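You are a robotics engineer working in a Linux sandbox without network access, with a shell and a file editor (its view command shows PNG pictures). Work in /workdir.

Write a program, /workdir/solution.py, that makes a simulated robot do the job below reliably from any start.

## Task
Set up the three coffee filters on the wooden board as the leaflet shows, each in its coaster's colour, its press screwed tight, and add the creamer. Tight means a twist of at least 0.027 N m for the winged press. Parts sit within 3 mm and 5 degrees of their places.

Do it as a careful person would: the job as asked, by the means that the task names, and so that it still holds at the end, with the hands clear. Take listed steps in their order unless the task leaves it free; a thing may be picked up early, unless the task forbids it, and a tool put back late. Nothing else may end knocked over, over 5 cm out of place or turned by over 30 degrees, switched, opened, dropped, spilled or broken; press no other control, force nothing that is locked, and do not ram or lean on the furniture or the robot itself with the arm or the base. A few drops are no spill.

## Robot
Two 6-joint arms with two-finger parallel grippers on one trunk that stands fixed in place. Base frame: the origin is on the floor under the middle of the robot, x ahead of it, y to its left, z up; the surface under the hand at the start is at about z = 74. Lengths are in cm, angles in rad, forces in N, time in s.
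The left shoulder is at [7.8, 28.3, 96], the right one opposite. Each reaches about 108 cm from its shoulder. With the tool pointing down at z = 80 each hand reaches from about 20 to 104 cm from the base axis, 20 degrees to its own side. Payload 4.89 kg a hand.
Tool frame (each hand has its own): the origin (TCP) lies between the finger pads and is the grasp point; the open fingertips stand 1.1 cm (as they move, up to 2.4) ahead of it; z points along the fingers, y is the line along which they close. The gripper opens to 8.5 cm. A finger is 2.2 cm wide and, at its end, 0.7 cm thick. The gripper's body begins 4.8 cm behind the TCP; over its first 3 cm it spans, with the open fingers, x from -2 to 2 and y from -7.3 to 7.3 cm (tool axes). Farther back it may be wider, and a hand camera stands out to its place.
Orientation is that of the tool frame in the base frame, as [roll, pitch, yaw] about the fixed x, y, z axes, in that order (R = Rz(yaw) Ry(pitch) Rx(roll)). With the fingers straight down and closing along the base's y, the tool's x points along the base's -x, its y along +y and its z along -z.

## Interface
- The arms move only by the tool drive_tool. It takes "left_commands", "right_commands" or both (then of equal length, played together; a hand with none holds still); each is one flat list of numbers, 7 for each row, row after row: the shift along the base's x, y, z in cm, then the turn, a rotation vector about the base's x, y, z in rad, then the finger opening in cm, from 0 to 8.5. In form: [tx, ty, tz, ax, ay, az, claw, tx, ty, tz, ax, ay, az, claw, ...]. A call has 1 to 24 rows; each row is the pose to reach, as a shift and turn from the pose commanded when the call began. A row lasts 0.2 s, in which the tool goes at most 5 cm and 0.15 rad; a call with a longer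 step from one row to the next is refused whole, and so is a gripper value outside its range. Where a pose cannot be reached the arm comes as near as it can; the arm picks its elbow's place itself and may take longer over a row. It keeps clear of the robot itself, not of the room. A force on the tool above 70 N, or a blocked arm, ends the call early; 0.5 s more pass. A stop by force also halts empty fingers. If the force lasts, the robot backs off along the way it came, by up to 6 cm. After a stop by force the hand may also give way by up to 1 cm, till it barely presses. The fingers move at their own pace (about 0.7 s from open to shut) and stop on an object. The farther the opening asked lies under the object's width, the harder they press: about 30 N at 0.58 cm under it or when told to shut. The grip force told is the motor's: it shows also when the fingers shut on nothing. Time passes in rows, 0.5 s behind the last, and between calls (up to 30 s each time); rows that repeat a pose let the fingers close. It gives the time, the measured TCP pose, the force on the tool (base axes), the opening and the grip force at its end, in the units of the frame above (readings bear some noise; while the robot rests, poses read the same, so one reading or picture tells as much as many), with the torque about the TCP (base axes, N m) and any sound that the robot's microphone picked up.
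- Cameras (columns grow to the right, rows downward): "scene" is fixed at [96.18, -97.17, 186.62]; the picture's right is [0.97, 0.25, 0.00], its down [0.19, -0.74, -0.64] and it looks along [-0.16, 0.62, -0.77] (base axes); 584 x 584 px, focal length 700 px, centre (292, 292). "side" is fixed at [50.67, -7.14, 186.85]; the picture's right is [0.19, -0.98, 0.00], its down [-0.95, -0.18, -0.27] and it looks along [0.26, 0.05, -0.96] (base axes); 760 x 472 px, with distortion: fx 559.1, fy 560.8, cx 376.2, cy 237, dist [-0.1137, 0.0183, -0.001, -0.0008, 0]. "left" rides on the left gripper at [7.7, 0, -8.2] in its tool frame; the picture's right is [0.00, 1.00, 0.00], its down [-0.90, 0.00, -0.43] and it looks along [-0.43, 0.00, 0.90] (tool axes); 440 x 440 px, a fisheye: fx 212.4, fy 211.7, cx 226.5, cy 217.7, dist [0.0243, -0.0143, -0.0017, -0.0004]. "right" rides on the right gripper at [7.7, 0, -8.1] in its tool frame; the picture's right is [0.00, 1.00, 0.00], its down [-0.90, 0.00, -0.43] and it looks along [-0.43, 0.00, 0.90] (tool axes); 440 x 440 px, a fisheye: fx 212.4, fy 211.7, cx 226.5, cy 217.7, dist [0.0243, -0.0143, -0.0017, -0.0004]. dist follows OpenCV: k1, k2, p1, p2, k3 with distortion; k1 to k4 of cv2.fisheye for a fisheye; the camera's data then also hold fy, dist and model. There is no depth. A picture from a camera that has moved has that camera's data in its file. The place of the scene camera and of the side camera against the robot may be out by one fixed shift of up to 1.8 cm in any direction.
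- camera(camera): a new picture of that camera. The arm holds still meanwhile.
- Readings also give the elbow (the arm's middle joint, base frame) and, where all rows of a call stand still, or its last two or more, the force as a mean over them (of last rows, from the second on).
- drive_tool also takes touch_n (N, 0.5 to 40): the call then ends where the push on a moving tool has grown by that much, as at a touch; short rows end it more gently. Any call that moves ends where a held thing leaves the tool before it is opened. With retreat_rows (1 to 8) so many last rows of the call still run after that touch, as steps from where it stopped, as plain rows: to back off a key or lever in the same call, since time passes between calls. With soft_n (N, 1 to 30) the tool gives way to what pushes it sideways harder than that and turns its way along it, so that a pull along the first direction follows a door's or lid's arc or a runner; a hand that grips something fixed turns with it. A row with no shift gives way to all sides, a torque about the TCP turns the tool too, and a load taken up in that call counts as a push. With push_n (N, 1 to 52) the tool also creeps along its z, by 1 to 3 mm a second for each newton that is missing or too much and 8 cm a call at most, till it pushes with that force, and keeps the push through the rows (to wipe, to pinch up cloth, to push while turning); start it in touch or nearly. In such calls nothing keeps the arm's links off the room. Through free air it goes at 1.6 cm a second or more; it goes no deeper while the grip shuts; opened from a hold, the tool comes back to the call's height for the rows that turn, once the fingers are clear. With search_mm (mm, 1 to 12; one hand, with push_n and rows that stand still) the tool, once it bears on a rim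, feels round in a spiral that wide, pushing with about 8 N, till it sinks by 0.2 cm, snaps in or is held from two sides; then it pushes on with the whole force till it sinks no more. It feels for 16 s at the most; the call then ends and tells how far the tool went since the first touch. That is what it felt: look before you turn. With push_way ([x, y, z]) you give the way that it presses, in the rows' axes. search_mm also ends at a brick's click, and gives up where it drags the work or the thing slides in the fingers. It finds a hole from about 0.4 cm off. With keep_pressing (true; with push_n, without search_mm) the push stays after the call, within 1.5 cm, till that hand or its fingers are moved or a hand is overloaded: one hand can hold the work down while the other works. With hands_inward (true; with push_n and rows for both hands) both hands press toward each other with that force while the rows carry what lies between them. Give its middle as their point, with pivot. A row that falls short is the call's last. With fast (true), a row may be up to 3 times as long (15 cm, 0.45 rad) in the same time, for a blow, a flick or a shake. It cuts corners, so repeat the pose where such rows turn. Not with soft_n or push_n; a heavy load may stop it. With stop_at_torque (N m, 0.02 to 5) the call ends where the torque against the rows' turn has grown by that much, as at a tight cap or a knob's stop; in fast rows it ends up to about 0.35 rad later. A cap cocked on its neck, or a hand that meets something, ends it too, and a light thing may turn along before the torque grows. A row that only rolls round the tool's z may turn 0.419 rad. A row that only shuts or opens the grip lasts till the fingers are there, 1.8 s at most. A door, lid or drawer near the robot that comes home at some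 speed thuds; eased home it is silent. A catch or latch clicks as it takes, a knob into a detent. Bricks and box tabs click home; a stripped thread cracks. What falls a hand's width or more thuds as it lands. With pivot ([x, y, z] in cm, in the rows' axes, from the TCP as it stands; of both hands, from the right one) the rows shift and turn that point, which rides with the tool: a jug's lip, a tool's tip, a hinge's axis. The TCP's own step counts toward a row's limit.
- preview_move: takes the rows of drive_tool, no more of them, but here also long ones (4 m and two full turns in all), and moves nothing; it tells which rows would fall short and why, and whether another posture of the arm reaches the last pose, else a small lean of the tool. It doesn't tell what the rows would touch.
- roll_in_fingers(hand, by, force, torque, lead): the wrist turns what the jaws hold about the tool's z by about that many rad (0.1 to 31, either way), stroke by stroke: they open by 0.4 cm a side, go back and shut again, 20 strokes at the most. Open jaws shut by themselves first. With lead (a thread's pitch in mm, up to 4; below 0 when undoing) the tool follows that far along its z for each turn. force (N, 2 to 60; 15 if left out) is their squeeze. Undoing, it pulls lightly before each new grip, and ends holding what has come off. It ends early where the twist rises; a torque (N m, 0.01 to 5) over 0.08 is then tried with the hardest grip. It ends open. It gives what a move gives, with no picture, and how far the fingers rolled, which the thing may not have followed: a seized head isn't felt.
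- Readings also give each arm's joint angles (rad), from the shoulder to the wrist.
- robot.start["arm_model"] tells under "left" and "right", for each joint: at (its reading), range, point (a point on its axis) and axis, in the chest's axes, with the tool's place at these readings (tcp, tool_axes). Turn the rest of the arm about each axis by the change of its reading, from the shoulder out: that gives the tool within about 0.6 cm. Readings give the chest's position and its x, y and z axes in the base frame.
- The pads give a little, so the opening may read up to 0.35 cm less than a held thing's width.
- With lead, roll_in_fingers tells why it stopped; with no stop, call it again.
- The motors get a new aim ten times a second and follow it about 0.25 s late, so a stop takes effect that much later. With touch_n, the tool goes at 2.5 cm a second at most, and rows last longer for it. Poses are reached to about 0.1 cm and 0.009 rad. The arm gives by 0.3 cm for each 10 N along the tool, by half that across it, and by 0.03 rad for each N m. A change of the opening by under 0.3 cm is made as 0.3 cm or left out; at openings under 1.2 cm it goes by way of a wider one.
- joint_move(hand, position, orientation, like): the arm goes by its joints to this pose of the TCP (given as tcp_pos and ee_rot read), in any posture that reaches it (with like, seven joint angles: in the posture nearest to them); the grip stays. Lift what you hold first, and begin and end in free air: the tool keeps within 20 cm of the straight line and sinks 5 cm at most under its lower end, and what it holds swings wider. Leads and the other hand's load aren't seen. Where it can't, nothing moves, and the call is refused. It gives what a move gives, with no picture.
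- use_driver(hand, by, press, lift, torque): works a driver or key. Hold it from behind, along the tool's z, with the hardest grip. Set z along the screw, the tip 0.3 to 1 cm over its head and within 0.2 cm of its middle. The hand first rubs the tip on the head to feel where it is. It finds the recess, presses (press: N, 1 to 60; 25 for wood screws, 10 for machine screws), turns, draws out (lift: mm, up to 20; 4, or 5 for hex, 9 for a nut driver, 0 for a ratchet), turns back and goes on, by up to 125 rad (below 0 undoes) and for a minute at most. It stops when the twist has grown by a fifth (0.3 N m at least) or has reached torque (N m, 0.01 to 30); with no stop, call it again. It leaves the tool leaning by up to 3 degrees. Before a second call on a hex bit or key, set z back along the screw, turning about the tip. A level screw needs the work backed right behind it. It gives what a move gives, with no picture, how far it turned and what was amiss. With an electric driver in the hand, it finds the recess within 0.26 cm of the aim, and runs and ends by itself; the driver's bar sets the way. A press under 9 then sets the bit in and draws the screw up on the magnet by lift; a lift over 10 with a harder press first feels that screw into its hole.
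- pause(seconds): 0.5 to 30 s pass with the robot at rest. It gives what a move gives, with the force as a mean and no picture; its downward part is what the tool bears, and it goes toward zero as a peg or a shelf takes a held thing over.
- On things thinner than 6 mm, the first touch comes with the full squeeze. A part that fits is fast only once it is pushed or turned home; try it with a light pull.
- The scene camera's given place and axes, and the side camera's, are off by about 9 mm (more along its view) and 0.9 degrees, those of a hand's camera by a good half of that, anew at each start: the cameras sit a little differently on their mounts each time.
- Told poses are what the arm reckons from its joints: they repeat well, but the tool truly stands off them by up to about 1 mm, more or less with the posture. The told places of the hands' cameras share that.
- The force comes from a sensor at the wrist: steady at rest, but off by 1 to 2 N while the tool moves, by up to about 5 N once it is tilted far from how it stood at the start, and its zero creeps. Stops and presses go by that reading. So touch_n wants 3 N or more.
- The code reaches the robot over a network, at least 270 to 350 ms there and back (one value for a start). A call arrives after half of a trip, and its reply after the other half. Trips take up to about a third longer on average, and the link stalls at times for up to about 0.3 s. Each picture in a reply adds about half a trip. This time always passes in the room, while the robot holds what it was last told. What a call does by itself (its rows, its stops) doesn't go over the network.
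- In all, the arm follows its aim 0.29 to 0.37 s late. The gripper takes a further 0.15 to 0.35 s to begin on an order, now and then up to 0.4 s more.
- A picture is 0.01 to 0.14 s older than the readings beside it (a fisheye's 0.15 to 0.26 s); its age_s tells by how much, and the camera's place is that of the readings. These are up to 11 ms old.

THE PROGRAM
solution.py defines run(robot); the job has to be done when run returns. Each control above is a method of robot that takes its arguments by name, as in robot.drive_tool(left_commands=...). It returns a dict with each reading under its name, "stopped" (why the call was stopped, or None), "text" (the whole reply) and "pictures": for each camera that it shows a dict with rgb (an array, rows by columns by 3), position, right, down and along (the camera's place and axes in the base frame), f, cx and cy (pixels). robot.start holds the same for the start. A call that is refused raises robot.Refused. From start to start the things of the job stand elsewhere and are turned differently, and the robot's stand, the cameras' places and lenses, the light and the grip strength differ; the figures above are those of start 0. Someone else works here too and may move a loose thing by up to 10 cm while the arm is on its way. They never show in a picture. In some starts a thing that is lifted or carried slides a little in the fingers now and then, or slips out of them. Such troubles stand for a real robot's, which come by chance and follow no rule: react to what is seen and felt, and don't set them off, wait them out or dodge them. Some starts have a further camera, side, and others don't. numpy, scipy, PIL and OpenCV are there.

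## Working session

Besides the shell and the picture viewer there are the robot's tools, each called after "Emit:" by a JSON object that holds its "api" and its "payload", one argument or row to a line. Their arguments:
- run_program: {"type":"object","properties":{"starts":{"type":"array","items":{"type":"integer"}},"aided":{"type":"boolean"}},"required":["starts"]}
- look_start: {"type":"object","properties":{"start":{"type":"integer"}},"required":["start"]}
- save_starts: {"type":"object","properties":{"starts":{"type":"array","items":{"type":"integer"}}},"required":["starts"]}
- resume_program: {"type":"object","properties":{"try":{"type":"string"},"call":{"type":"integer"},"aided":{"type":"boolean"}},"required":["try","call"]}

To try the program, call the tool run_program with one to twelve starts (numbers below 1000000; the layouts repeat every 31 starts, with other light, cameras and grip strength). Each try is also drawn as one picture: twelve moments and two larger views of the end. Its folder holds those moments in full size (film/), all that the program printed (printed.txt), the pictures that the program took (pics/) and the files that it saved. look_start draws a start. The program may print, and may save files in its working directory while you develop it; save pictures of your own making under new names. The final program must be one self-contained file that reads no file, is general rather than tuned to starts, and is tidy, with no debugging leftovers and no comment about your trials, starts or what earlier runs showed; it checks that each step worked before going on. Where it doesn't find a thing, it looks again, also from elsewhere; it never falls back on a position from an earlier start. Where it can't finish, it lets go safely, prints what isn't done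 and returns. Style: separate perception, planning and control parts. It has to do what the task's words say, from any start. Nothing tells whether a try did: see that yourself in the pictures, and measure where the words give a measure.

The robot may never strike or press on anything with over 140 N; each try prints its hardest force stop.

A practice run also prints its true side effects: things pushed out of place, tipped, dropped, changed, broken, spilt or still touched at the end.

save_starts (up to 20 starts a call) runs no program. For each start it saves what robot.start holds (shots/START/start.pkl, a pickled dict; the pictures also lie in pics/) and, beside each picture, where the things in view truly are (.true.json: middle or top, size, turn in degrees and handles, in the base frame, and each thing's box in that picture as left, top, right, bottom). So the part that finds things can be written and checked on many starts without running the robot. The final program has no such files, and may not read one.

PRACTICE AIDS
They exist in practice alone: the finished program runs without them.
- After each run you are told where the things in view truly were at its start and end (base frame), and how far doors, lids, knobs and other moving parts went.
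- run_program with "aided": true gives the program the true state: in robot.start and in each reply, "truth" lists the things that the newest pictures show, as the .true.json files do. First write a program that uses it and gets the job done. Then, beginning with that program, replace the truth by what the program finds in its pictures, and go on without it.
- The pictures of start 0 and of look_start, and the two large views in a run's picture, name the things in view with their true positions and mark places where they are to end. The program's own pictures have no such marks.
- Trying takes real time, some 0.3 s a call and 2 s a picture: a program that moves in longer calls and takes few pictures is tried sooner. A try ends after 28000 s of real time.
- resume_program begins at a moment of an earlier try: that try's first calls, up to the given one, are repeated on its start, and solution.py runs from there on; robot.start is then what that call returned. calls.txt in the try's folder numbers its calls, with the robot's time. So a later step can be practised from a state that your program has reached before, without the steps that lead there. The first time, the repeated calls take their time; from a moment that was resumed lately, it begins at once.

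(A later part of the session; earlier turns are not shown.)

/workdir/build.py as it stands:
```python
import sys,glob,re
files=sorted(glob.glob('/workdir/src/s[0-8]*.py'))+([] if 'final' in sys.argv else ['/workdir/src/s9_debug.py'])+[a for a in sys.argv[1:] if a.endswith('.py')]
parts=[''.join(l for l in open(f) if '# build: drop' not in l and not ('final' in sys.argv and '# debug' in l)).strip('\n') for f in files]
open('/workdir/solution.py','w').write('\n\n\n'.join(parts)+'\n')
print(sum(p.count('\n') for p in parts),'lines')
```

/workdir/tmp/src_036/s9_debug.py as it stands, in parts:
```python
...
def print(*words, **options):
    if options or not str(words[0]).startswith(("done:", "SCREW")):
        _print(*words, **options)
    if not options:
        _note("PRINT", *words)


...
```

Emit:
{"api": "run_program", "payload": {
  "starts": [111,118,117],
  "aided": true
}}

```text
start 111: the program ran to its end; ended at 751 s after 364 calls; force stops 0; side effects: none; picture: runs/035_start111/film.png
truly, at the start (base frame, cm): short glass middle [100.2, 28.7, 77.8], turned 24.0 degrees; red drip plate middle [88.0, 1.3, 74.9], turned -62.0 degrees; red brewing cup middle [86.1, -21.4, 76.7], turned 117.0 degrees; red phin lid middle [73.0, 32.7, 75.9], turned -66.0 degrees; short glass middle [84.6, 24.3, 77.8], turned -114.0 degrees; gold drip plate middle [89.9, -10.2, 74.9], turned -92.0 degrees; gold brewing cup middle [70.3, -38.5, 76.7], turned 164.0 degrees; gold phin lid middle [101.8, 41.9, 75.9], turned -93.0 degrees; short glass middle [88.5, 33.6, 77.8], turned -66.0 degrees; blue drip plate middle [89.4, 14.0, 74.9], turned -89.0 degrees; blue brewing cup middle [72.5, -22.2, 76.7], turned -84.0 degrees; blue phin lid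 middle [67.7, 42.5, 75.9], turned -135.0 degrees; china creamer middle [83.2, 45.0, 76.5], turned 86.0 degrees; winged press middle [60.5, -4.4, 75.6], turned -90.0 degrees; winged press middle [81.4, -41.2, 75.6], turned -22.0 degrees; winged press middle [53.4, -12.4, 75.6], turned -141.0 degrees
truly, at the end (base frame, cm): short glass middle [100.2, 28.7, 77.8], turned 24.0 degrees; red drip plate middle [88.0, 1.3, 74.9], turned -62.0 degrees; red brewing cup middle [86.1, -21.4, 76.7], turned 117.0 degrees; red phin lid middle [73.0, 32.7, 75.9], turned -66.0 degrees; short glass middle [52.9, -1.1, 77.8], turned -173.0 degrees; gold drip plate middle [89.9, -10.2, 74.9], turned -92.0 degrees; gold brewing cup middle [70.3, -38.5, 76.7], turned 164.0 degrees; gold phin lid middle [101.8, 41.9, 75.9], turned -93.0 degrees; short glass middle [88.5, 33.6, 77.8], turned -66.0 degrees; blue drip plate middle [89.4, 14.0, 74.9], turned -89.0 degrees; blue brewing cup middle [72.5, -22.2, 76.7], turned -84.0 degrees; blue phin lid middle [67.7, 42.5, 75.9], turned -135.0 degrees; china creamer middle [59.1, 4.8, 76.5], turned 38.0 degrees; winged press middle [60.5, -4.4, 75.6], turned -90.0 degrees; winged press middle [81.4, -41.2, 75.6], turned -22.0 degrees; winged press middle [53.4, -12.4, 75.6], turned -141.0 degrees
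creamer offset [-0.03  0.23  0.  ] True calls 18
creamer offset [0.11 0.23 0.  ] True calls 52
creamer offset [0.   0.22 0.  ] True calls 25
creamer offset [-0.05  0.15  0.  ] True calls 16
creamer offset [-0.1   0.18  0.  ] True calls 16
glass offset [0.27 0.22 0.  ] True calls 40
glass offset [0.07 0.37 0.  ] True calls 49
NOT DONE: the glass of the red filter, and what comes after it there
NOT DONE: the glass of the gold filter, and what comes after it there
NOT DONE: the creamer, and what comes after it there
NOT DONE: the glass of the blue filter, and what comes after it there
cpu 56.2 sim 750.7

start 118: the program ran to its end; ended at 720 s after 360 calls; force stops 0; side effects: none; picture: runs/035_start118/film.png
truly, at the start (base frame, cm): short glass middle [97.6, 24.0, 77.8], turned 102.0 degrees; red drip plate middle [86.4, -14.9, 74.9], turned -101.0 degrees; red brewing cup middle [102.7, -44.6, 76.7], turned -54.0 degrees; red phin lid middle [61.9, 19.7, 75.9], turned -88.0 degrees; short glass middle [51.8, -1.7, 77.8], turned 26.0 degrees; gold drip plate middle [87.2, -26.6, 74.9], turned 0.0 degrees; gold brewing cup middle [68.1, -60.2, 76.7], turned 151.0 degrees; gold phin lid middle [82.7, 30.2, 75.9], turned -151.0 degrees; short glass middle [80.7, 20.7, 77.8], turned 67.0 degrees; blue drip plate middle [87.8, 0.6, 74.9], turned -106.0 degrees; blue brewing cup middle [82.9, -36.6, 76.7], turned -179.0 degrees; blue phin lid middle [105.6, 13.0, 75.9], turned 68.0 degrees; china creamer middle [62.1, 8.7, 76.5], turned 93.0 degrees; winged press middle [60.9, -20.0, 75.6], turned -80.0 degrees; winged press middle [78.9, -52.7, 75.6], turned -61.0 degrees; winged press middle [74.3, -40.6, 75.6], turned -92.0 degrees
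truly, at the end (base frame, cm): short glass middle [97.6, 24.0, 77.8], turned 102.0 degrees; red drip plate middle [86.4, -14.9, 74.9], turned -101.0 degrees; red brewing cup middle [102.7, -44.6, 76.7], turned -54.0 degrees; red phin lid middle [61.9, 19.7, 75.9], turned -88.0 degrees; short glass middle [73.0, -20.6, 79.6], turned 12.0 degrees; gold drip plate middle [87.2, -26.6, 74.9], turned 0.0 degrees; gold brewing cup middle [68.1, -60.2, 76.7], turned 151.0 degrees; gold phin lid middle [82.7, 30.2, 75.9], turned -151.0 degrees; short glass middle [80.7, 20.7, 77.8], turned 67.0 degrees; blue drip plate middle [87.8, 0.6, 74.9], turned -106.0 degrees; blue brewing cup middle [82.9, -36.6, 76.7], turned -179.0 degrees; blue phin lid middle [105.6, 13.0, 75.9], turned 68.0 degrees; china creamer middle [72.9, -28.1, 78.3], turned 131.0 degrees; winged press middle [60.9, -20.0, 75.6], turned -80.0 degrees; winged press middle [78.9, -52.7, 75.6], turned -61.0 degrees; winged press middle [74.3, -40.6, 75.6], turned -92.0 degrees
creamer offset [-0.03 -0.15  0.  ] True calls 21
creamer offset [-0.26 -0.12  0.  ] True calls 43
creamer offset [-0.01 -0.21  0.  ] True calls 16
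creamer offset [-0.11  0.16  0.  ] True calls 16
creamer offset [0.22 0.15 0.  ] True calls 34
trouble with off: it slipped out of the fingers
the creamer is in its place
glass offset [-0.19  0.03  0.  ] True calls 31
glass offset [0.35 0.09 0.  ] True calls 28
trouble with off: it slipped out of the fingers
the glass is in its place
NOT DONE: the glass of the red filter, and what comes after it there
NOT DONE: the glass of the gold filter, and what comes after it there
NOT DONE: the drip plate of the blue filter, and what comes after it there
cpu 51.5 sim 720.0

start 117: the program ran to its end; ended at 791 s after 400 calls; force stops 0; side effects: none; picture: runs/035_start117/film.png
truly, at the start (base frame, cm): short glass middle [100.9, 20.2, 77.8], turned 176.0 degrees; red drip plate middle [86.5, -8.0, 74.9], turned -90.0 degrees; red brewing cup middle [67.6, -36.0, 76.7], turned 75.0 degrees; red phin lid middle [86.8, 32.5, 75.9], turned -171.0 degrees; short glass middle [54.4, 18.5, 77.8], turned 110.0 degrees; gold drip plate middle [90.5, -19.6, 74.9], turned 165.0 degrees; gold brewing cup middle [77.0, -42.6, 76.7], turned 176.0 degrees; gold phin lid middle [68.7, 20.3, 75.9], turned 160.0 degrees; short glass middle [86.8, 20.5, 77.8], turned 87.0 degrees; blue drip plate middle [89.8, 3.6, 74.9], turned -34.0 degrees; blue brewing cup middle [78.8, -57.5, 76.7], turned 141.0 degrees; blue phin lid middle [51.4, 29.5, 75.9], turned 19.0 degrees; china creamer middle [85.4, 45.8, 76.5], turned 104.0 degrees; winged press middle [88.9, -39.0, 75.6], turned -179.0 degrees; winged press middle [68.1, -47.1, 75.6], turned 146.0 degrees; winged press middle [90.8, -29.0, 75.6], turned -167.0 degrees
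truly, at the end (base frame, cm): short glass middle [100.9, 20.2, 77.8], turned 176.0 degrees; red drip plate middle [86.5, -8.0, 74.9], turned -90.0 degrees; red brewing cup middle [67.6, -36.0, 76.7], turned 75.0 degrees; red phin lid middle [86.8, 32.5, 75.9], turned -171.0 degrees; short glass middle [54.4, 18.5, 77.8], turned 110.0 degrees; gold drip plate middle [90.5, -19.6, 74.9], turned 165.0 degrees; gold brewing cup middle [77.0, -42.6, 76.7], turned 176.0 degrees; gold phin lid middle [68.7, 20.3, 75.9], turned 160.0 degrees; short glass middle [58.9, 1.0, 77.8], turned 11.0 degrees; blue drip plate middle [89.8, 3.6, 74.9], turned -34.0 degrees; blue brewing cup middle [78.8, -57.5, 76.7], turned 141.0 degrees; blue phin lid middle [51.4, 29.5, 75.9], turned 19.0 degrees; china creamer middle [59.1, -11.1, 76.5], turned 175.0 degrees; winged press middle [88.9, -39.0, 75.6], turned -179.0 degrees; winged press middle [68.1, -47.1, 75.6], turned 146.0 degrees; winged press middle [90.8, -29.0, 75.6], turned -167.0 degrees
creamer offset [ 0.2  -0.21  0.  ] True calls 24
creamer offset [0.21 0.16 0.  ] True calls 25
creamer offset [ 0.12 -0.01  0.  ] True calls 16
creamer offset [-0.14 -0.13  0.  ] True calls 22
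creamer offset [0.18 0.14 0.  ] True calls 34
glass offset [-0.36  0.07  0.  ] True calls 49
glass offset [0.04 0.31 0.  ] True calls 82
NOT DONE: the glass of the red filter, and what comes after it there
NOT DONE: the glass of the gold filter, and what comes after it there
NOT DONE: the creamer, and what comes after it there
NOT DONE: the glass of the blue filter, and what comes after it there
cpu 49.5 sim 791.1
```

```bash
cd /workdir && python3 build.py final; for s in 111 118 117; do echo == $s; grep "coaster {}\|trouble" runs/035_start$s/trace.txt | grep -v TRUTH | cut -c16-110; done
```

```text
2340 lines
== 111
   STACK 1 coaster {} [0.02 0.08 0.02] support 0.84
   STACK 1 coaster {} [-0.01  0.08  0.02] support 0.91
   STACK 1 coaster {} [0.05 0.03 0.01] support 0.91
   STACK 1 coaster {} [0.03 0.12 0.02] support 0.93
   STACK 1 coaster {} [0.15 0.15 0.01] support 0.92
   STACK 1 coaster {} [0.14 0.18 0.02] support 0.94
   STACK 1 blue coaster {} [ 0.09  0.15 -0.01] support 0.91
   STACK 1 blue coaster {} [0.22 0.2  0.01] support 0.9
   STACK 1 blue coaster {} [ 0.   -0.01 -0.  ] support 0.89
== 118
   STACK 1 coaster {} [ 0.04 -0.03  0.02] support 0.85
   STACK 1 coaster {} [ 0.08 -0.02  0.  ] support 0.93
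   STACK 1 coaster {} [-0.06 -0.01  0.03] support 0.93
   STACK 1 coaster {} [-0.07 -0.06  0.01] support 0.93
   STACK 1 coaster {} [-0.05 -0.04  0.01] support 0.93
PRINT trouble with off: it slipped out of the fingers
   STACK 1 blue coaster {} [-0.03  0.01  0.03] support 0.92
   STACK 1 blue coaster {} [-0.06 -0.04  0.02] support 0.93
PRINT trouble with off: it slipped out of the fingers
== 117
   STACK 1 coaster {} [ 0.05 -0.01  0.03] support 0.81
   STACK 1 coaster {} [ 0.02 -0.    0.01] support 0.87
   STACK 1 coaster {} [ 0.07 -0.01  0.01] support 0.86
   STACK 1 coaster {} [ 0.06  0.01 -0.01] support 0.87
   STACK 1 coaster {} [ 0.02 -0.01  0.03] support 0.87
   STACK 1 blue coaster {} [0.05 0.05 0.02] support 0.85
   STACK 1 blue coaster {} [ 0.01 -0.01  0.01] support 0.85
   STACK 1 blue coaster {} [ 0.09 -0.01 -0.01] support 0.82
   STACK 1 blue coaster {} [0.   0.03 0.  ] support 0.84
   STACK 1 blue coaster {} [0.   0.02 0.01] support 0.85
```

```bash
cd /workdir && python3 build.py final && rm -rf tmp/src_036 && cp -r src tmp/src_036 && grep -n -i "debug\|_hoptest\|truth\|pickle\|open(" solution.py; python3 -c "import solution; print('ok')"; awk 'length>120' solution.py | wc -l; md5sum solution.py
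```

```text
2340 lines
ok
0
e16dbdf017c7d4e7cffb1a81c847f1d9  solution.py
```

Emit:
{"api": "run_program", "payload": {
  "starts": [122,123,124,125,126,127,128,129,130,131],
  "aided": false
}}

```text
start 122: the program ran to its end; ended at 1900 s after 805 calls; force stops 0; side effects: none; picture: runs/036_start122/film.png
truly, at the start (base frame, cm): short glass middle [105.0, 24.9, 77.8], turned -145.0 degrees; red drip plate middle [86.6, 0.8, 74.9], turned -90.0 degrees; red brewing cup middle [91.9, -22.2, 76.7], turned -82.0 degrees; red phin lid middle [60.7, 30.3, 75.9], turned 34.0 degrees; short glass middle [65.5, 47.8, 77.8], turned -85.0 degrees; gold drip plate middle [88.9, -10.7, 74.9], turned -18.0 degrees; gold brewing cup middle [67.0, -28.7, 76.7], turned -21.0 degrees; gold phin lid middle [107.6, 37.4, 75.9], turned -20.0 degrees; short glass middle [74.6, 32.2, 77.8], turned -8.0 degrees; blue drip plate middle [87.5, 22.7, 74.9], turned -158.0 degrees; blue brewing cup middle [81.0, -25.7, 76.7], turned -107.0 degrees; blue phin lid middle [79.3, 49.1, 75.9], turned -165.0 degrees; china creamer middle [55.6, 41.8, 76.5], turned 29.0 degrees; winged press middle [66.0, -38.5, 75.6], turned -99.0 degrees; winged press middle [97.5, -31.9, 75.6], turned -17.0 degrees; winged press middle [97.3, -42.1, 75.6], turned -125.0 degrees
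truly, at the end (base frame, cm): short glass middle [73.0, -5.4, 79.6], turned -179.0 degrees; red drip plate middle [73.0, 15.5, 83.6], turned -134.0 degrees; red brewing cup middle [73.0, 15.6, 86.3], turned -89.0 degrees; red phin lid middle [73.0, 15.5, 90.3], turned 79.0 degrees; short glass middle [73.0, 5.0, 79.6], turned -163.0 degrees; gold drip plate middle [72.9, 4.9, 83.6], turned 60.0 degrees; gold brewing cup middle [72.9, 4.9, 86.3], turned 90.0 degrees; gold phin lid middle [72.9, 5.0, 90.3], turned -124.0 degrees; short glass middle [73.0, 15.4, 79.6], turned -59.0 degrees; blue drip plate middle [72.9, -5.5, 83.6], turned 121.0 degrees; blue brewing cup middle [72.9, -5.6, 86.3], turned -89.0 degrees; blue phin lid middle [73.0, -5.6, 90.3], turned 75.0 degrees; china creamer middle [73.0, -13.0, 78.3], turned 134.0 degrees; winged press middle [72.9, -5.6, 87.4], turned -45.0 degrees; winged press middle [73.0, 15.6, 87.4], turned -73.0 degrees; winged press middle [72.9, 4.9, 87.4], turned -93.0 degrees
done: the glass of the red filter
done: the glass of the gold filter
done: the creamer
done: the glass of the blue filter
done: the drip plate of the red filter
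done: the drip plate of the gold filter
done: the drip plate of the blue filter
trouble with the cup of the red filter: it slipped out of the fingers
the red cup is no longer where it was
the table has changed
done: the cup of the red filter
done: the cup of the gold filter
done: the cup of the blue filter
trouble with the press of the red filter: it slipped out of the fingers
done: the press of the red filter
done: screwing the red filter's press tight
trouble with the press of the gold filter: it slipped out of the fingers
done: the press of the gold filter
done: screwing the gold filter's press tight
done: the press of the blue filter
done: screwing the blue filter's press tight
done: the lid of the red filter
done: the lid of the gold filter
done: the lid of the blue filter

start 123: the program ran to its end; ended at 1542 s after 648 calls; force stops 0; side effects: none; picture: runs/036_start123/film.png
truly, at the start (base frame, cm): short glass middle [90.7, 26.1, 77.8], turned 89.0 degrees; red drip plate middle [88.5, 2.0, 74.9], turned -104.0 degrees; red brewing cup middle [92.1, -24.7, 76.7], turned 88.0 degrees; red phin lid middle [81.9, 27.2, 75.9], turned -75.0 degrees; short glass middle [82.7, 50.1, 77.8], turned 28.0 degrees; gold drip plate middle [89.4, -10.6, 74.9], turned -83.0 degrees; gold brewing cup middle [77.8, -38.0, 76.7], turned -131.0 degrees; gold phin lid middle [90.9, 36.3, 75.9], turned -26.0 degrees; short glass middle [72.3, 27.9, 77.8], turned 168.0 degrees; blue drip plate middle [89.2, 16.1, 74.9], turned -82.0 degrees; blue brewing cup middle [82.8, -27.9, 76.7], turned 30.0 degrees; blue phin lid middle [68.7, 41.0, 75.9], turned 63.0 degrees; china creamer middle [55.2, 26.7, 76.5], turned 74.0 degrees; winged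 press middle [57.0, -25.4, 75.6], turned -149.0 degrees; winged press middle [65.0, -23.7, 75.6], turned -79.0 degrees; winged press middle [83.0, -19.7, 75.6], turned -89.0 degrees
truly, at the end (base frame, cm): short glass middle [73.1, 4.9, 79.6], turned 27.0 degrees; red drip plate middle [73.0, 15.4, 83.6], turned -7.0 degrees; red brewing cup middle [73.1, 15.4, 86.3], turned -91.0 degrees; red phin lid middle [73.1, 15.5, 90.3], turned -121.0 degrees; short glass middle [73.1, -5.5, 79.6], turned -95.0 degrees; gold drip plate middle [73.1, 4.9, 83.6], turned -113.0 degrees; gold brewing cup middle [73.1, 4.9, 86.3], turned -90.0 degrees; gold phin lid middle [73.0, 4.9, 90.3], turned -102.0 degrees; short glass middle [73.1, 15.4, 79.6], turned 166.0 degrees; blue drip plate middle [73.0, -5.4, 83.6], turned -79.0 degrees; blue brewing cup middle [73.1, -5.4, 86.3], turned 91.0 degrees; blue phin lid middle [73.0, -5.5, 90.3], turned 138.0 degrees; china creamer middle [73.0, -13.0, 78.3], turned 15.0 degrees; winged press middle [73.1, 15.4, 87.4], turned 149.0 degrees; winged press middle [73.1, -5.4, 87.4], turned -42.0 degrees; winged press middle [73.1, 4.9, 87.4], turned 149.0 degrees
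done: the glass of the red filter
done: the glass of the gold filter
done: the creamer
done: the glass of the blue filter
done: the drip plate of the red filter
done: the drip plate of the gold filter
done: the drip plate of the blue filter
done: the cup of the red filter
done: the cup of the gold filter
done: the cup of the blue filter
done: the press of the red filter
done: screwing the red filter's press tight
done: the press of the gold filter
done: screwing the gold filter's press tight
done: the press of the blue filter
done: screwing the blue filter's press tight
done: the lid of the red filter
done: the lid of the gold filter
done: the lid of the blue filter

start 124: the program ran to its end; ended at 1990 s after 814 calls; force stops 0; side effects: none; picture: runs/036_start124/film.png
truly, at the start (base frame, cm): short glass middle [71.5, 36.0, 77.8], turned -140.0 degrees; red drip plate middle [86.5, -10.8, 74.9], turned 2.0 degrees; red brewing cup middle [61.4, -52.0, 76.7], turned -76.0 degrees; red phin lid middle [81.0, 19.2, 75.9], turned -79.0 degrees; short glass middle [83.1, 44.5, 77.8], turned 179.0 degrees; gold drip plate middle [85.8, -33.9, 74.9], turned 52.0 degrees; gold brewing cup middle [58.4, -28.0, 76.7], turned 98.0 degrees; gold phin lid middle [58.2, 3.7, 75.9], turned -123.0 degrees; short glass middle [89.3, 2.7, 77.8], turned 151.0 degrees; blue drip plate middle [98.2, 26.5, 74.9], turned -11.0 degrees; blue brewing cup middle [89.2, -53.3, 76.7], turned 147.0 degrees; blue phin lid middle [58.3, 19.3, 75.9], turned -131.0 degrees; china creamer middle [79.8, 33.1, 76.5], turned -95.0 degrees; winged press middle [68.3, -39.6, 75.6], turned 148.0 degrees; winged press middle [77.0, -52.7, 75.6], turned 48.0 degrees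; winged press middle [104.8, -38.3, 75.6], turned -52.0 degrees
truly, at the end (base frame, cm): short glass middle [73.0, 5.5, 79.6], turned 173.0 degrees; red drip plate middle [73.0, 5.6, 83.6], turned 92.0 degrees; red brewing cup middle [73.0, 5.5, 86.3], turned -91.0 degrees; red phin lid middle [73.0, 5.5, 90.3], turned -124.0 degrees; short glass middle [73.0, -5.1, 79.6], turned 87.0 degrees; gold drip plate middle [73.0, -5.1, 83.6], turned -95.0 degrees; gold brewing cup middle [73.0, -5.1, 86.3], turned -91.0 degrees; gold phin lid middle [73.0, -5.1, 90.3], turned -168.0 degrees; short glass middle [73.0, -15.6, 79.6], turned -169.0 degrees; blue drip plate middle [73.0, -15.5, 83.6], turned -28.0 degrees; blue brewing cup middle [73.0, -15.6, 86.3], turned -92.0 degrees; blue phin lid middle [73.0, -15.5, 90.3], turned 154.0 degrees; china creamer middle [73.0, -23.1, 78.3], turned 160.0 degrees; winged press middle [73.0, -5.1, 87.4], turned 42.0 degrees; winged press middle [73.0, 5.5, 87.4], turned 0.0 degrees; winged press middle [73.0, -15.6, 87.4], turned -48.0 degrees
trouble with the glass of the red filter: it slipped out of the fingers
done: the glass of the red filter
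done: the glass of the gold filter
done: the creamer
done: the glass of the blue filter
the red drip plate is not where it was
done: the drip plate of the red filter
done: the drip plate of the gold filter
done: the drip plate of the blue filter
done: the cup of the red filter
done: the cup of the gold filter
done: the cup of the blue filter
trouble with the press of the red filter: it slipped out of the fingers
trouble with the press of the red filter: it slipped out of the fingers
done: the press of the red filter
done: screwing the red filter's press tight
trouble with the press of the gold filter: it slipped out of the fingers
done: the press of the gold filter
done: screwing the gold filter's press tight
done: the press of the blue filter
done: screwing the blue filter's press tight
done: the lid of the red filter
done: the lid of the gold filter
done: the lid of the blue filter

start 125: the program ran to its end; ended at 1525 s after 680 calls; force stops 0; side effects: none; picture: runs/036_start125/film.png
truly, at the start (base frame, cm): short glass middle [92.8, 38.2, 77.8], turned -86.0 degrees; red drip plate middle [87.5, -7.4, 74.9], turned 0.0 degrees; red brewing cup middle [96.4, -42.4, 76.7], turned 68.0 degrees; red phin lid middle [55.4, 16.1, 75.9], turned 134.0 degrees; short glass middle [79.2, 20.6, 77.8], turned 167.0 degrees; gold drip plate middle [86.8, -21.3, 74.9], turned 150.0 degrees; gold brewing cup middle [76.0, -40.2, 76.7], turned 2.0 degrees; gold phin lid middle [60.4, -17.0, 75.9], turned 60.0 degrees; short glass middle [81.7, 32.9, 77.8], turned 150.0 degrees; blue drip plate middle [87.5, 4.2, 74.9], turned -84.0 degrees; blue brewing cup middle [95.3, -33.9, 76.7], turned -176.0 degrees; blue phin lid middle [107.6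, 20.8, 75.9], turned -74.0 degrees; china creamer middle [68.2, 35.3, 76.5], turned -36.0 degrees; winged press middle [63.2, -28.8, 75.6], turned -2.0 degrees; winged press middle [81.4, -32.4, 75.6], turned 113.0 degrees; winged press middle [85.6, -44.7, 75.6], turned 176.0 degrees
truly, at the end (base frame, cm): short glass middle [73.1, -15.5, 79.6], turned 152.0 degrees; red drip plate middle [73.0, 5.5, 83.6], turned 96.0 degrees; red brewing cup middle [73.1, 5.4, 86.3], turned -90.0 degrees; red phin lid middle [73.0, 5.4, 90.3], turned 89.0 degrees; short glass middle [73.1, 5.5, 79.6], turned 149.0 degrees; gold drip plate middle [73.2, -5.0, 83.6], turned -124.0 degrees; gold brewing cup middle [73.1, -5.1, 86.3], turned 91.0 degrees; gold phin lid middle [73.2, -5.0, 90.3], turned 91.0 degrees; short glass middle [73.1, -5.0, 79.6], turned 86.0 degrees; blue drip plate middle [73.1, -15.5, 83.6], turned -10.0 degrees; blue brewing cup middle [73.1, -15.5, 86.3], turned -91.0 degrees; blue phin lid middle [73.1, -15.5, 90.3], turned -165.0 degrees; china creamer middle [73.0, -23.1, 78.3], turned -147.0 degrees; winged press middle [73.1, -5.1, 87.4], turned 135.0 degrees; winged press middle [73.1, -15.5, 87.4], turned 49.0 degrees; winged press middle [73.1, 5.4, 87.4], turned 136.0 degrees
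done: the glass of the red filter
done: the glass of the gold filter
done: the creamer
done: the glass of the blue filter
done: the drip plate of the red filter
done: the drip plate of the gold filter
done: the drip plate of the blue filter
done: the cup of the red filter
done: the cup of the gold filter
done: the cup of the blue filter
done: the press of the red filter
done: screwing the red filter's press tight
done: the press of the gold filter
done: screwing the gold filter's press tight
done: the press of the blue filter
done: screwing the blue filter's press tight
done: the lid of the red filter
done: the lid of the gold filter
done: the lid of the blue filter

start 126: the program ran to its end; ended at 1473 s after 658 calls; force stops 0; side effects: none; picture: runs/036_start126/film.png
truly, at the start (base frame, cm): short glass middle [83.2, 31.3, 77.8], turned -61.0 degrees; red drip plate middle [91.1, -3.0, 74.9], turned -100.0 degrees; red brewing cup middle [97.2, -45.8, 76.7], turned 158.0 degrees; red phin lid middle [72.4, 22.5, 75.9], turned 112.0 degrees; short glass middle [86.0, 22.0, 77.8], turned -9.0 degrees; gold drip plate middle [90.4, -17.7, 74.9], turned -41.0 degrees; gold brewing cup middle [84.8, -43.7, 76.7], turned -73.0 degrees; gold phin lid middle [76.5, 44.1, 75.9], turned 53.0 degrees; short glass middle [56.8, 14.1, 77.8], turned -179.0 degrees; blue drip plate middle [91.7, 8.5, 74.9], turned -70.0 degrees; blue brewing cup middle [90.1, -30.3, 76.7], turned -32.0 degrees; blue phin lid middle [64.5, 34.4, 75.9], turned 99.0 degrees; china creamer middle [63.6, 23.2, 76.5], turned 89.0 degrees; winged press middle [75.7, -32.8, 75.6], turned 163.0 degrees; winged press middle [65.0, -29.5, 75.6], turned 67.0 degrees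; winged press middle [58.8, -41.3, 75.6], turned 1.0 degrees
truly, at the end (base frame, cm): short glass middle [73.0, -10.5, 79.6], turned 12.0 degrees; red drip plate middle [73.0, 10.5, 83.6], turned -55.0 degrees; red brewing cup middle [72.9, 10.5, 86.3], turned -89.0 degrees; red phin lid middle [72.9, 10.4, 90.3], turned 67.0 degrees; short glass middle [73.0, -0.1, 79.6], turned 18.0 degrees; gold drip plate middle [73.0, 0.0, 83.6], turned 39.0 degrees; gold brewing cup middle [73.0, -0.1, 86.3], turned -91.0 degrees; gold phin lid middle [73.0, 0.0, 90.3], turned -8.0 degrees; short glass middle [73.1, 10.5, 79.6], turned 148.0 degrees; blue drip plate middle [72.9, -10.5, 83.6], turned -15.0 degrees; blue brewing cup middle [72.8, -10.5, 86.3], turned 91.0 degrees; blue phin lid middle [72.8, -10.4, 90.3], turned -170.0 degrees; china creamer middle [73.0, -18.1, 78.3], turned 12.0 degrees; winged press middle [73.0, -0.1, 87.4], turned 22.0 degrees; winged press middle [72.8, -10.5, 87.4], turned 57.0 degrees; winged press middle [72.9, 10.5, 87.4], turned -134.0 degrees
done: the glass of the red filter
done: the glass of the gold filter
done: the creamer
done: the glass of the blue filter
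done: the drip plate of the red filter
done: the drip plate of the gold filter
done: the drip plate of the blue filter
done: the cup of the red filter
done: the cup of the gold filter
done: the cup of the blue filter
done: the press of the red filter
done: screwing the red filter's press tight
done: the press of the gold filter
done: screwing the gold filter's press tight
done: the press of the blue filter
done: screwing the blue filter's press tight
done: the lid of the red filter
done: the lid of the gold filter
done: the lid of the blue filter

start 127: the program ran to its end; ended at 1586 s after 677 calls; force stops 0; side effects: none; picture: runs/036_start127/film.png
truly, at the start (base frame, cm): short glass middle [92.2, 34.0, 77.8], turned -160.0 degrees; red drip plate middle [84.9, -13.9, 74.9], turned -94.0 degrees; red brewing cup middle [92.7, -24.8, 76.7], turned 65.0 degrees; red phin lid middle [58.1, 17.6, 75.9], turned -125.0 degrees; short glass middle [77.5, 20.6, 77.8], turned -111.0 degrees; gold drip plate middle [71.8, -39.3, 74.9], turned -172.0 degrees; gold brewing cup middle [97.6, -42.4, 76.7], turned 105.0 degrees; gold phin lid middle [58.5, -10.8, 75.9], turned 172.0 degrees; short glass middle [84.8, 9.1, 77.8], turned -51.0 degrees; blue drip plate middle [87.4, -2.3, 74.9], turned -3.0 degrees; blue brewing cup middle [83.9, -35.2, 76.7], turned -108.0 degrees; blue phin lid middle [86.5, 24.4, 75.9], turned -163.0 degrees; china creamer middle [70.3, 32.2, 76.5], turned 32.0 degrees; winged press middle [55.2, -23.0, 75.6], turned -168.0 degrees; winged press middle [76.6, -55.3, 75.6], turned 111.0 degrees; winged press middle [58.7, -48.2, 75.6], turned 86.0 degrees
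truly, at the end (base frame, cm): short glass middle [73.1, -20.5, 79.6], turned 63.0 degrees; red drip plate middle [73.1, 0.5, 83.6], turned 75.0 degrees; red brewing cup middle [73.1, 0.4, 86.3], turned -92.0 degrees; red phin lid middle [73.0, 0.4, 90.3], turned 175.0 degrees; short glass middle [73.0, -9.9, 79.6], turned -173.0 degrees; gold drip plate middle [73.1, -10.0, 83.6], turned -123.0 degrees; gold brewing cup middle [73.1, -10.1, 86.3], turned -91.0 degrees; gold phin lid middle [73.0, -10.1, 90.3], turned 140.0 degrees; short glass middle [73.1, 0.4, 79.6], turned -84.0 degrees; blue drip plate middle [73.0, -20.6, 83.6], turned 106.0 degrees; blue brewing cup middle [73.0, -20.6, 86.3], turned 88.0 degrees; blue phin lid middle [73.0, -20.7, 90.3], turned 107.0 degrees; china creamer middle [73.0, -28.1, 78.3], turned -72.0 degrees; winged press middle [73.1, 0.4, 87.4], turned 174.0 degrees; winged press middle [73.1, -10.1, 87.4], turned 28.0 degrees; winged press middle [73.0, -20.6, 87.4], turned 159.0 degrees
done: the glass of the red filter
done: the glass of the gold filter
done: the creamer
done: the glass of the blue filter
done: the drip plate of the red filter
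done: the drip plate of the gold filter
done: the drip plate of the blue filter
done: the cup of the red filter
done: the cup of the gold filter
done: the cup of the blue filter
trouble with the press of the red filter: it slipped out of the fingers
the press is not where it was
done: the press of the red filter
done: screwing the red filter's press tight
done: the press of the gold filter
done: screwing the gold filter's press tight
done: the press of the blue filter
done: screwing the blue filter's press tight
done: the lid of the red filter
done: the lid of the gold filter
done: the lid of the blue filter

start 128: the program ran to its end; ended at 1583 s after 710 calls; force stops 0; side effects: none; picture: runs/036_start128/film.png
truly, at the start (base frame, cm): short glass middle [78.7, 14.7, 77.8], turned 94.0 degrees; red drip plate middle [88.6, -13.8, 74.9], turned -91.0 degrees; red brewing cup middle [94.5, -40.4, 76.7], turned -5.0 degrees; red phin lid middle [61.5, 20.2, 75.9], turned 161.0 degrees; short glass middle [67.2, 33.3, 77.8], turned -46.0 degrees; gold drip plate middle [89.1, -28.9, 74.9], turned 162.0 degrees; gold brewing cup middle [81.5, -42.2, 76.7], turned 71.0 degrees; gold phin lid middle [70.4, 13.6, 75.9], turned -97.0 degrees; short glass middle [90.1, 14.1, 77.8], turned -24.0 degrees; blue drip plate middle [88.0, -0.3, 74.9], turned -139.0 degrees; blue brewing cup middle [60.1, -49.2, 76.7], turned 10.0 degrees; blue phin lid middle [80.4, 26.7, 75.9], turned 62.0 degrees; china creamer middle [89.1, 29.3, 76.5], turned 175.0 degrees; winged press middle [69.6, -62.1, 75.6], turned -122.0 degrees; winged press middle [60.4, -9.8, 75.6], turned 67.0 degrees; winged press middle [56.1, -28.5, 75.6], turned -49.0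 degrees
truly, at the end (base frame, cm): short glass middle [73.1, 0.5, 79.6], turned 67.0 degrees; red drip plate middle [73.0, 0.6, 83.6], turned -53.0 degrees; red brewing cup middle [73.0, 0.5, 86.3], turned 90.0 degrees; red phin lid middle [73.0, 0.6, 90.3], turned 102.0 degrees; short glass middle [73.1, -20.5, 79.6], turned -168.0 degrees; gold drip plate middle [73.0, -9.9, 83.6], turned -19.0 degrees; gold brewing cup middle [73.0, -9.8, 86.3], turned -90.0 degrees; gold phin lid middle [73.0, -9.9, 90.3], turned -158.0 degrees; short glass middle [73.1, -10.0, 79.6], turned -60.0 degrees; blue drip plate middle [73.1, -20.6, 83.6], turned -155.0 degrees; blue brewing cup middle [73.0, -20.7, 86.3], turned 88.0 degrees; blue phin lid middle [73.0, -20.6, 90.3], turned -28.0 degrees; china creamer middle [73.0, -28.1, 78.3], turned 70.0 degrees; winged press middle [73.0, -20.7, 87.4], turned 58.0 degrees; winged press middle [73.0, 0.5, 87.4], turned -58.0 degrees; winged press middle [73.0, -9.8, 87.4], turned -104.0 degrees
trouble with the glass of the red filter: it slipped out of the fingers
done: the glass of the red filter
done: the glass of the gold filter
done: the creamer
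done: the glass of the blue filter
done: the drip plate of the red filter
done: the drip plate of the gold filter
done: the drip plate of the blue filter
done: the cup of the red filter
done: the cup of the gold filter
the blue cup is not where it was
done: the cup of the blue filter
done: the press of the red filter
done: screwing the red filter's press tight
done: the press of the gold filter
done: screwing the gold filter's press tight
done: the press of the blue filter
done: screwing the blue filter's press tight
done: the lid of the red filter
done: the lid of the gold filter
done: the lid of the blue filter

start 129: the program ran to its end; ended at 1773 s after 786 calls; force stops 0; side effects: none; picture: runs/036_start129/film.png
truly, at the start (base frame, cm): short glass middle [85.5, 14.5, 77.8], turned 66.0 degrees; red drip plate middle [88.8, -21.1, 74.9], turned -110.0 degrees; red brewing cup middle [87.6, -37.9, 76.7], turned 79.0 degrees; red phin lid middle [92.0, 26.1, 75.9], turned 51.0 degrees; short glass middle [103.0, 13.2, 77.8], turned 61.0 degrees; gold drip plate middle [80.5, -60.1, 74.9], turned 53.0 degrees; gold brewing cup middle [60.6, -40.2, 76.7], turned -103.0 degrees; gold phin lid middle [66.5, 14.0, 75.9], turned 104.0 degrees; short glass middle [52.1, 17.6, 77.8], turned -160.0 degrees; blue drip plate middle [87.7, -5.0, 74.9], turned -122.0 degrees; blue brewing cup middle [70.4, -38.5, 76.7], turned -27.0 degrees; blue phin lid middle [57.0, -9.0, 75.9], turned -121.0 degrees; china creamer middle [74.8, 27.1, 76.5], turned -108.0 degrees; winged press middle [97.6, -47.0, 75.6], turned -112.0 degrees; winged press middle [59.3, -48.7, 75.6], turned -15.0 degrees; winged press middle [67.3, -54.6, 75.6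], turned 120.0 degrees
truly, at the end (base frame, cm): short glass middle [73.0, 0.5, 79.6], turned 18.0 degrees; red drip plate middle [73.0, 0.4, 83.6], turned -31.0 degrees; red brewing cup middle [73.0, 0.4, 86.3], turned -90.0 degrees; red phin lid middle [73.0, 0.5, 90.3], turned -25.0 degrees; short glass middle [73.0, -20.5, 79.6], turned 10.0 degrees; gold drip plate middle [73.1, -10.0, 83.6], turned -121.0 degrees; gold brewing cup middle [73.1, -10.0, 86.3], turned -91.0 degrees; gold phin lid middle [73.0, -10.0, 90.3], turned 43.0 degrees; short glass middle [73.1, -10.0, 79.6], turned 152.0 degrees; blue drip plate middle [73.0, -20.6, 83.6], turned -91.0 degrees; blue brewing cup middle [72.9, -20.5, 86.3], turned -91.0 degrees; blue phin lid middle [73.0, -20.5, 90.3], turned -152.0 degrees; china creamer middle [73.0, -28.0, 78.3], turned 166.0 degrees; winged press middle [73.1, -10.0, 87.4], turned -2.0 degrees; winged press middle [72.9, -20.5, 87.4], turned 153.0 degrees; winged press middle [73.0, 0.4, 87.4], turned 133.0 degrees
done: the glass of the red filter
done: the glass of the gold filter
done: the creamer
done: the glass of the blue filter
done: the drip plate of the red filter
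done: the drip plate of the gold filter
done: the drip plate of the blue filter
done: the cup of the red filter
done: the cup of the gold filter
done: the cup of the blue filter
trouble with the press of the red filter: it slipped out of the fingers
done: the press of the red filter
done: screwing the red filter's press tight
trouble with the press of the gold filter: it slipped out of the fingers
trouble with the press of the gold filter: it slipped out of the fingers
trouble with the press of the gold filter: it slipped out of the fingers
done: the press of the gold filter
done: screwing the gold filter's press tight
done: the press of the blue filter
done: screwing the blue filter's press tight
done: the lid of the red filter
done: the lid of the gold filter
done: the lid of the blue filter

start 130: the program ran to its end; ended at 1423 s after 667 calls; force stops 0; side effects: none; picture: runs/036_start130/film.png
truly, at the start (base frame, cm): short glass middle [103.3, 28.0, 77.8], turned -127.0 degrees; red drip plate middle [88.5, 9.2, 74.9], turned 75.0 degrees; red brewing cup middle [88.1, -21.7, 76.7], turned -17.0 degrees; red phin lid middle [70.9, 41.4, 75.9], turned -107.0 degrees; short glass middle [92.7, 37.5, 77.8], turned -65.0 degrees; gold drip plate middle [88.8, -2.8, 74.9], turned -102.0 degrees; gold brewing cup middle [57.1, -13.2, 76.7], turned 33.0 degrees; gold phin lid middle [56.6, 12.9, 75.9], turned 92.0 degrees; short glass middle [60.5, 4.3, 77.8], turned 136.0 degrees; blue drip plate middle [89.2, 24.5, 74.9], turned -9.0 degrees; blue brewing cup middle [78.5, -25.2, 76.7], turned -91.0 degrees; blue phin lid middle [54.6, 21.8, 75.9], turned 139.0 degrees; china creamer middle [59.6, 37.8, 76.5], turned 125.0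 degrees; winged press middle [70.6, -26.3, 75.6], turned -101.0 degrees; winged press middle [84.7, -37.9, 75.6], turned 102.0 degrees; winged press middle [76.5, -38.7, 75.6], turned 84.0 degrees
truly, at the end (base frame, cm): short glass middle [73.1, -5.5, 79.6], turned -160.0 degrees; red drip plate middle [73.1, 15.5, 83.6], turned 161.0 degrees; red brewing cup middle [73.1, 15.4, 86.3], turned 91.0 degrees; red phin lid middle [73.1, 15.4, 90.3], turned -151.0 degrees; short glass middle [73.1, 5.0, 79.6], turned -141.0 degrees; gold drip plate middle [73.0, 5.0, 83.6], turned -94.0 degrees; gold brewing cup middle [73.1, 4.9, 86.3], turned 88.0 degrees; gold phin lid middle [73.1, 5.0, 90.3], turned 47.0 degrees; short glass middle [73.1, 15.4, 79.6], turned 149.0 degrees; blue drip plate middle [73.1, -5.5, 83.6], turned -77.0 degrees; blue brewing cup middle [73.1, -5.6, 86.3], turned -89.0 degrees; blue phin lid middle [73.1, -5.6, 90.3], turned 94.0 degrees; china creamer middle [73.0, -13.1, 78.3], turned 51.0 degrees; winged press middle [73.1, -5.6, 87.4], turned 15.0 degrees; winged press middle [73.1, 15.4, 87.4], turned 28.0 degrees; winged press middle [73.1, 4.9, 87.4], turned -141.0 degrees
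done: the glass of the red filter
the glass is not where it was
done: the glass of the gold filter
done: the creamer
done: the glass of the blue filter
done: the drip plate of the red filter
done: the drip plate of the gold filter
done: the drip plate of the blue filter
done: the cup of the red filter
done: the cup of the gold filter
done: the cup of the blue filter
done: the press of the red filter
done: screwing the red filter's press tight
done: the press of the gold filter
done: screwing the gold filter's press tight
done: the press of the blue filter
done: screwing the blue filter's press tight
done: the lid of the red filter
done: the lid of the gold filter
done: the lid of the blue filter

start 131: the program ran to its end; ended at 1543 s after 672 calls; force stops 0; side effects: none; picture: runs/036_start131/film.png
truly, at the start (base frame, cm): short glass middle [94.9, 23.0, 77.8], turned -60.0 degrees; red drip plate middle [60.9, -4.2, 74.9], turned 4.0 degrees; red brewing cup middle [94.0, -26.0, 76.7], turned 88.0 degrees; red phin lid middle [83.0, 23.9, 75.9], turned 34.0 degrees; short glass middle [92.8, 44.4, 77.8], turned 48.0 degrees; gold drip plate middle [95.4, -15.4, 74.9], turned 8.0 degrees; gold brewing cup middle [81.0, -43.2, 76.7], turned 128.0 degrees; gold phin lid middle [97.9, -0.3, 75.9], turned 104.0 degrees; short glass middle [55.1, 6.5, 77.8], turned -148.0 degrees; blue drip plate middle [92.1, 10.0, 74.9], turned 87.0 degrees; blue brewing cup middle [78.3, -28.7, 76.7], turned -123.0 degrees; blue phin lid middle [74.8, 33.7, 75.9], turned -25.0 degrees; china creamer middle [74.9, 44.5, 76.5], turned 72.0 degrees; winged press middle [107.1, -37.1, 75.6], turned 121.0 degrees; winged press middle [66.9, -38.1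, 75.6], turned -180.0 degrees; winged press middle [96.8, -42.4, 75.6], turned -64.0 degrees
truly, at the end (base frame, cm): short glass middle [78.1, 0.0, 79.6], turned -107.0 degrees; red drip plate middle [78.1, 10.5, 83.6], turned 98.0 degrees; red brewing cup middle [78.1, 10.4, 86.3], turned -90.0 degrees; red phin lid middle [78.1, 10.5, 90.3], turned -11.0 degrees; short glass middle [78.1, -10.5, 79.6], turned -75.0 degrees; gold drip plate middle [78.2, -0.1, 83.6], turned 126.0 degrees; gold brewing cup middle [78.1, -0.1, 86.3], turned -91.0 degrees; gold phin lid middle [78.1, -0.1, 90.3], turned 135.0 degrees; short glass middle [78.1, 10.4, 79.6], turned 165.0 degrees; blue drip plate middle [78.0, -10.5, 83.6], turned 63.0 degrees; blue brewing cup middle [78.1, -10.6, 86.3], turned -91.0 degrees; blue phin lid middle [78.0, -10.6, 90.3], turned -101.0 degrees; china creamer middle [78.0, -18.1, 78.3], turned -33.0 degrees; winged press middle [78.1, -10.6, 87.4], turned -18.0 degrees; winged press middle [78.1, 10.4, 87.4], turned -177.0 degrees; winged press middle [78.1, -0.1, 87.4], turned 94.0 degrees
done: the glass of the red filter
done: the glass of the gold filter
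done: the creamer
done: the glass of the blue filter
done: the drip plate of the red filter
done: the drip plate of the gold filter
done: the drip plate of the blue filter
done: the cup of the red filter
done: the cup of the gold filter
done: the cup of the blue filter
done: the press of the red filter
done: screwing the red filter's press tight
done: the press of the gold filter
done: screwing the gold filter's press tight
done: the press of the blue filter
done: screwing the blue filter's press tight
done: the lid of the red filter
done: the lid of the gold filter
done: the lid of the blue filter
```

```bash
cd /workdir && md5sum solution.py && wc -l solution.py && python3 -c "import ast;ast.parse(open('solution.py').read());print('parses')" && grep -nE "open\(|truth|pickle|imwrite|imread|np\.load|np\.save" solution.py | head; ls; ls -dt */ | head; find . -maxdepth 3 -path '*036*' | head -40
```

```text
e16dbdf017c7d4e7cffb1a81c847f1d9  solution.py
2353 solution.py
parses
__pycache__
build.py
dev
pics
runs
shots
solution.py
src
start0
tmp
runs/
tmp/
dev/
__pycache__/
src/
shots/
pics/
start0/
./tmp/src_036
./tmp/src_036/s0_model.py
./tmp/src_036/s4_job.py
./tmp/src_036/s1_perception.py
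./tmp/src_036/s2_planning.py
./tmp/src_036/s3_control.py
./tmp/src_036/s9_debug.py
./runs/036_start122
./runs/036_start122/film
./runs/036_start122/calls.txt
./runs/036_start122/solution.py
./runs/036_start122/printed.txt
./runs/036_start122/pics
./runs/036_start122/film.png
./runs/036_start125
./runs/036_start125/film
./runs/036_start125/calls.txt
./runs/036_start125/solution.py
./runs/036_start125/printed.txt
./runs/036_start125/pics
./runs/036_start125/film.png
./runs/036_start128
./runs/036_start128/film
./runs/036_start128/calls.txt
./runs/036_start128/solution.py
./runs/036_start128/printed.txt
./runs/036_start128/pics
./runs/036_start128/film.png
./runs/036_start126
./runs/036_start126/film
./runs/036_start126/calls.txt
./runs/036_start126/solution.py
./runs/036_start126/printed.txt
./runs/036_start126/pics
./runs/036_start126/film.png
./runs/036_start123
./runs/036_start123/film
./runs/036_start123/calls.txt
./runs/036_start123/solution.py
./runs/036_start123/printed.txt
```

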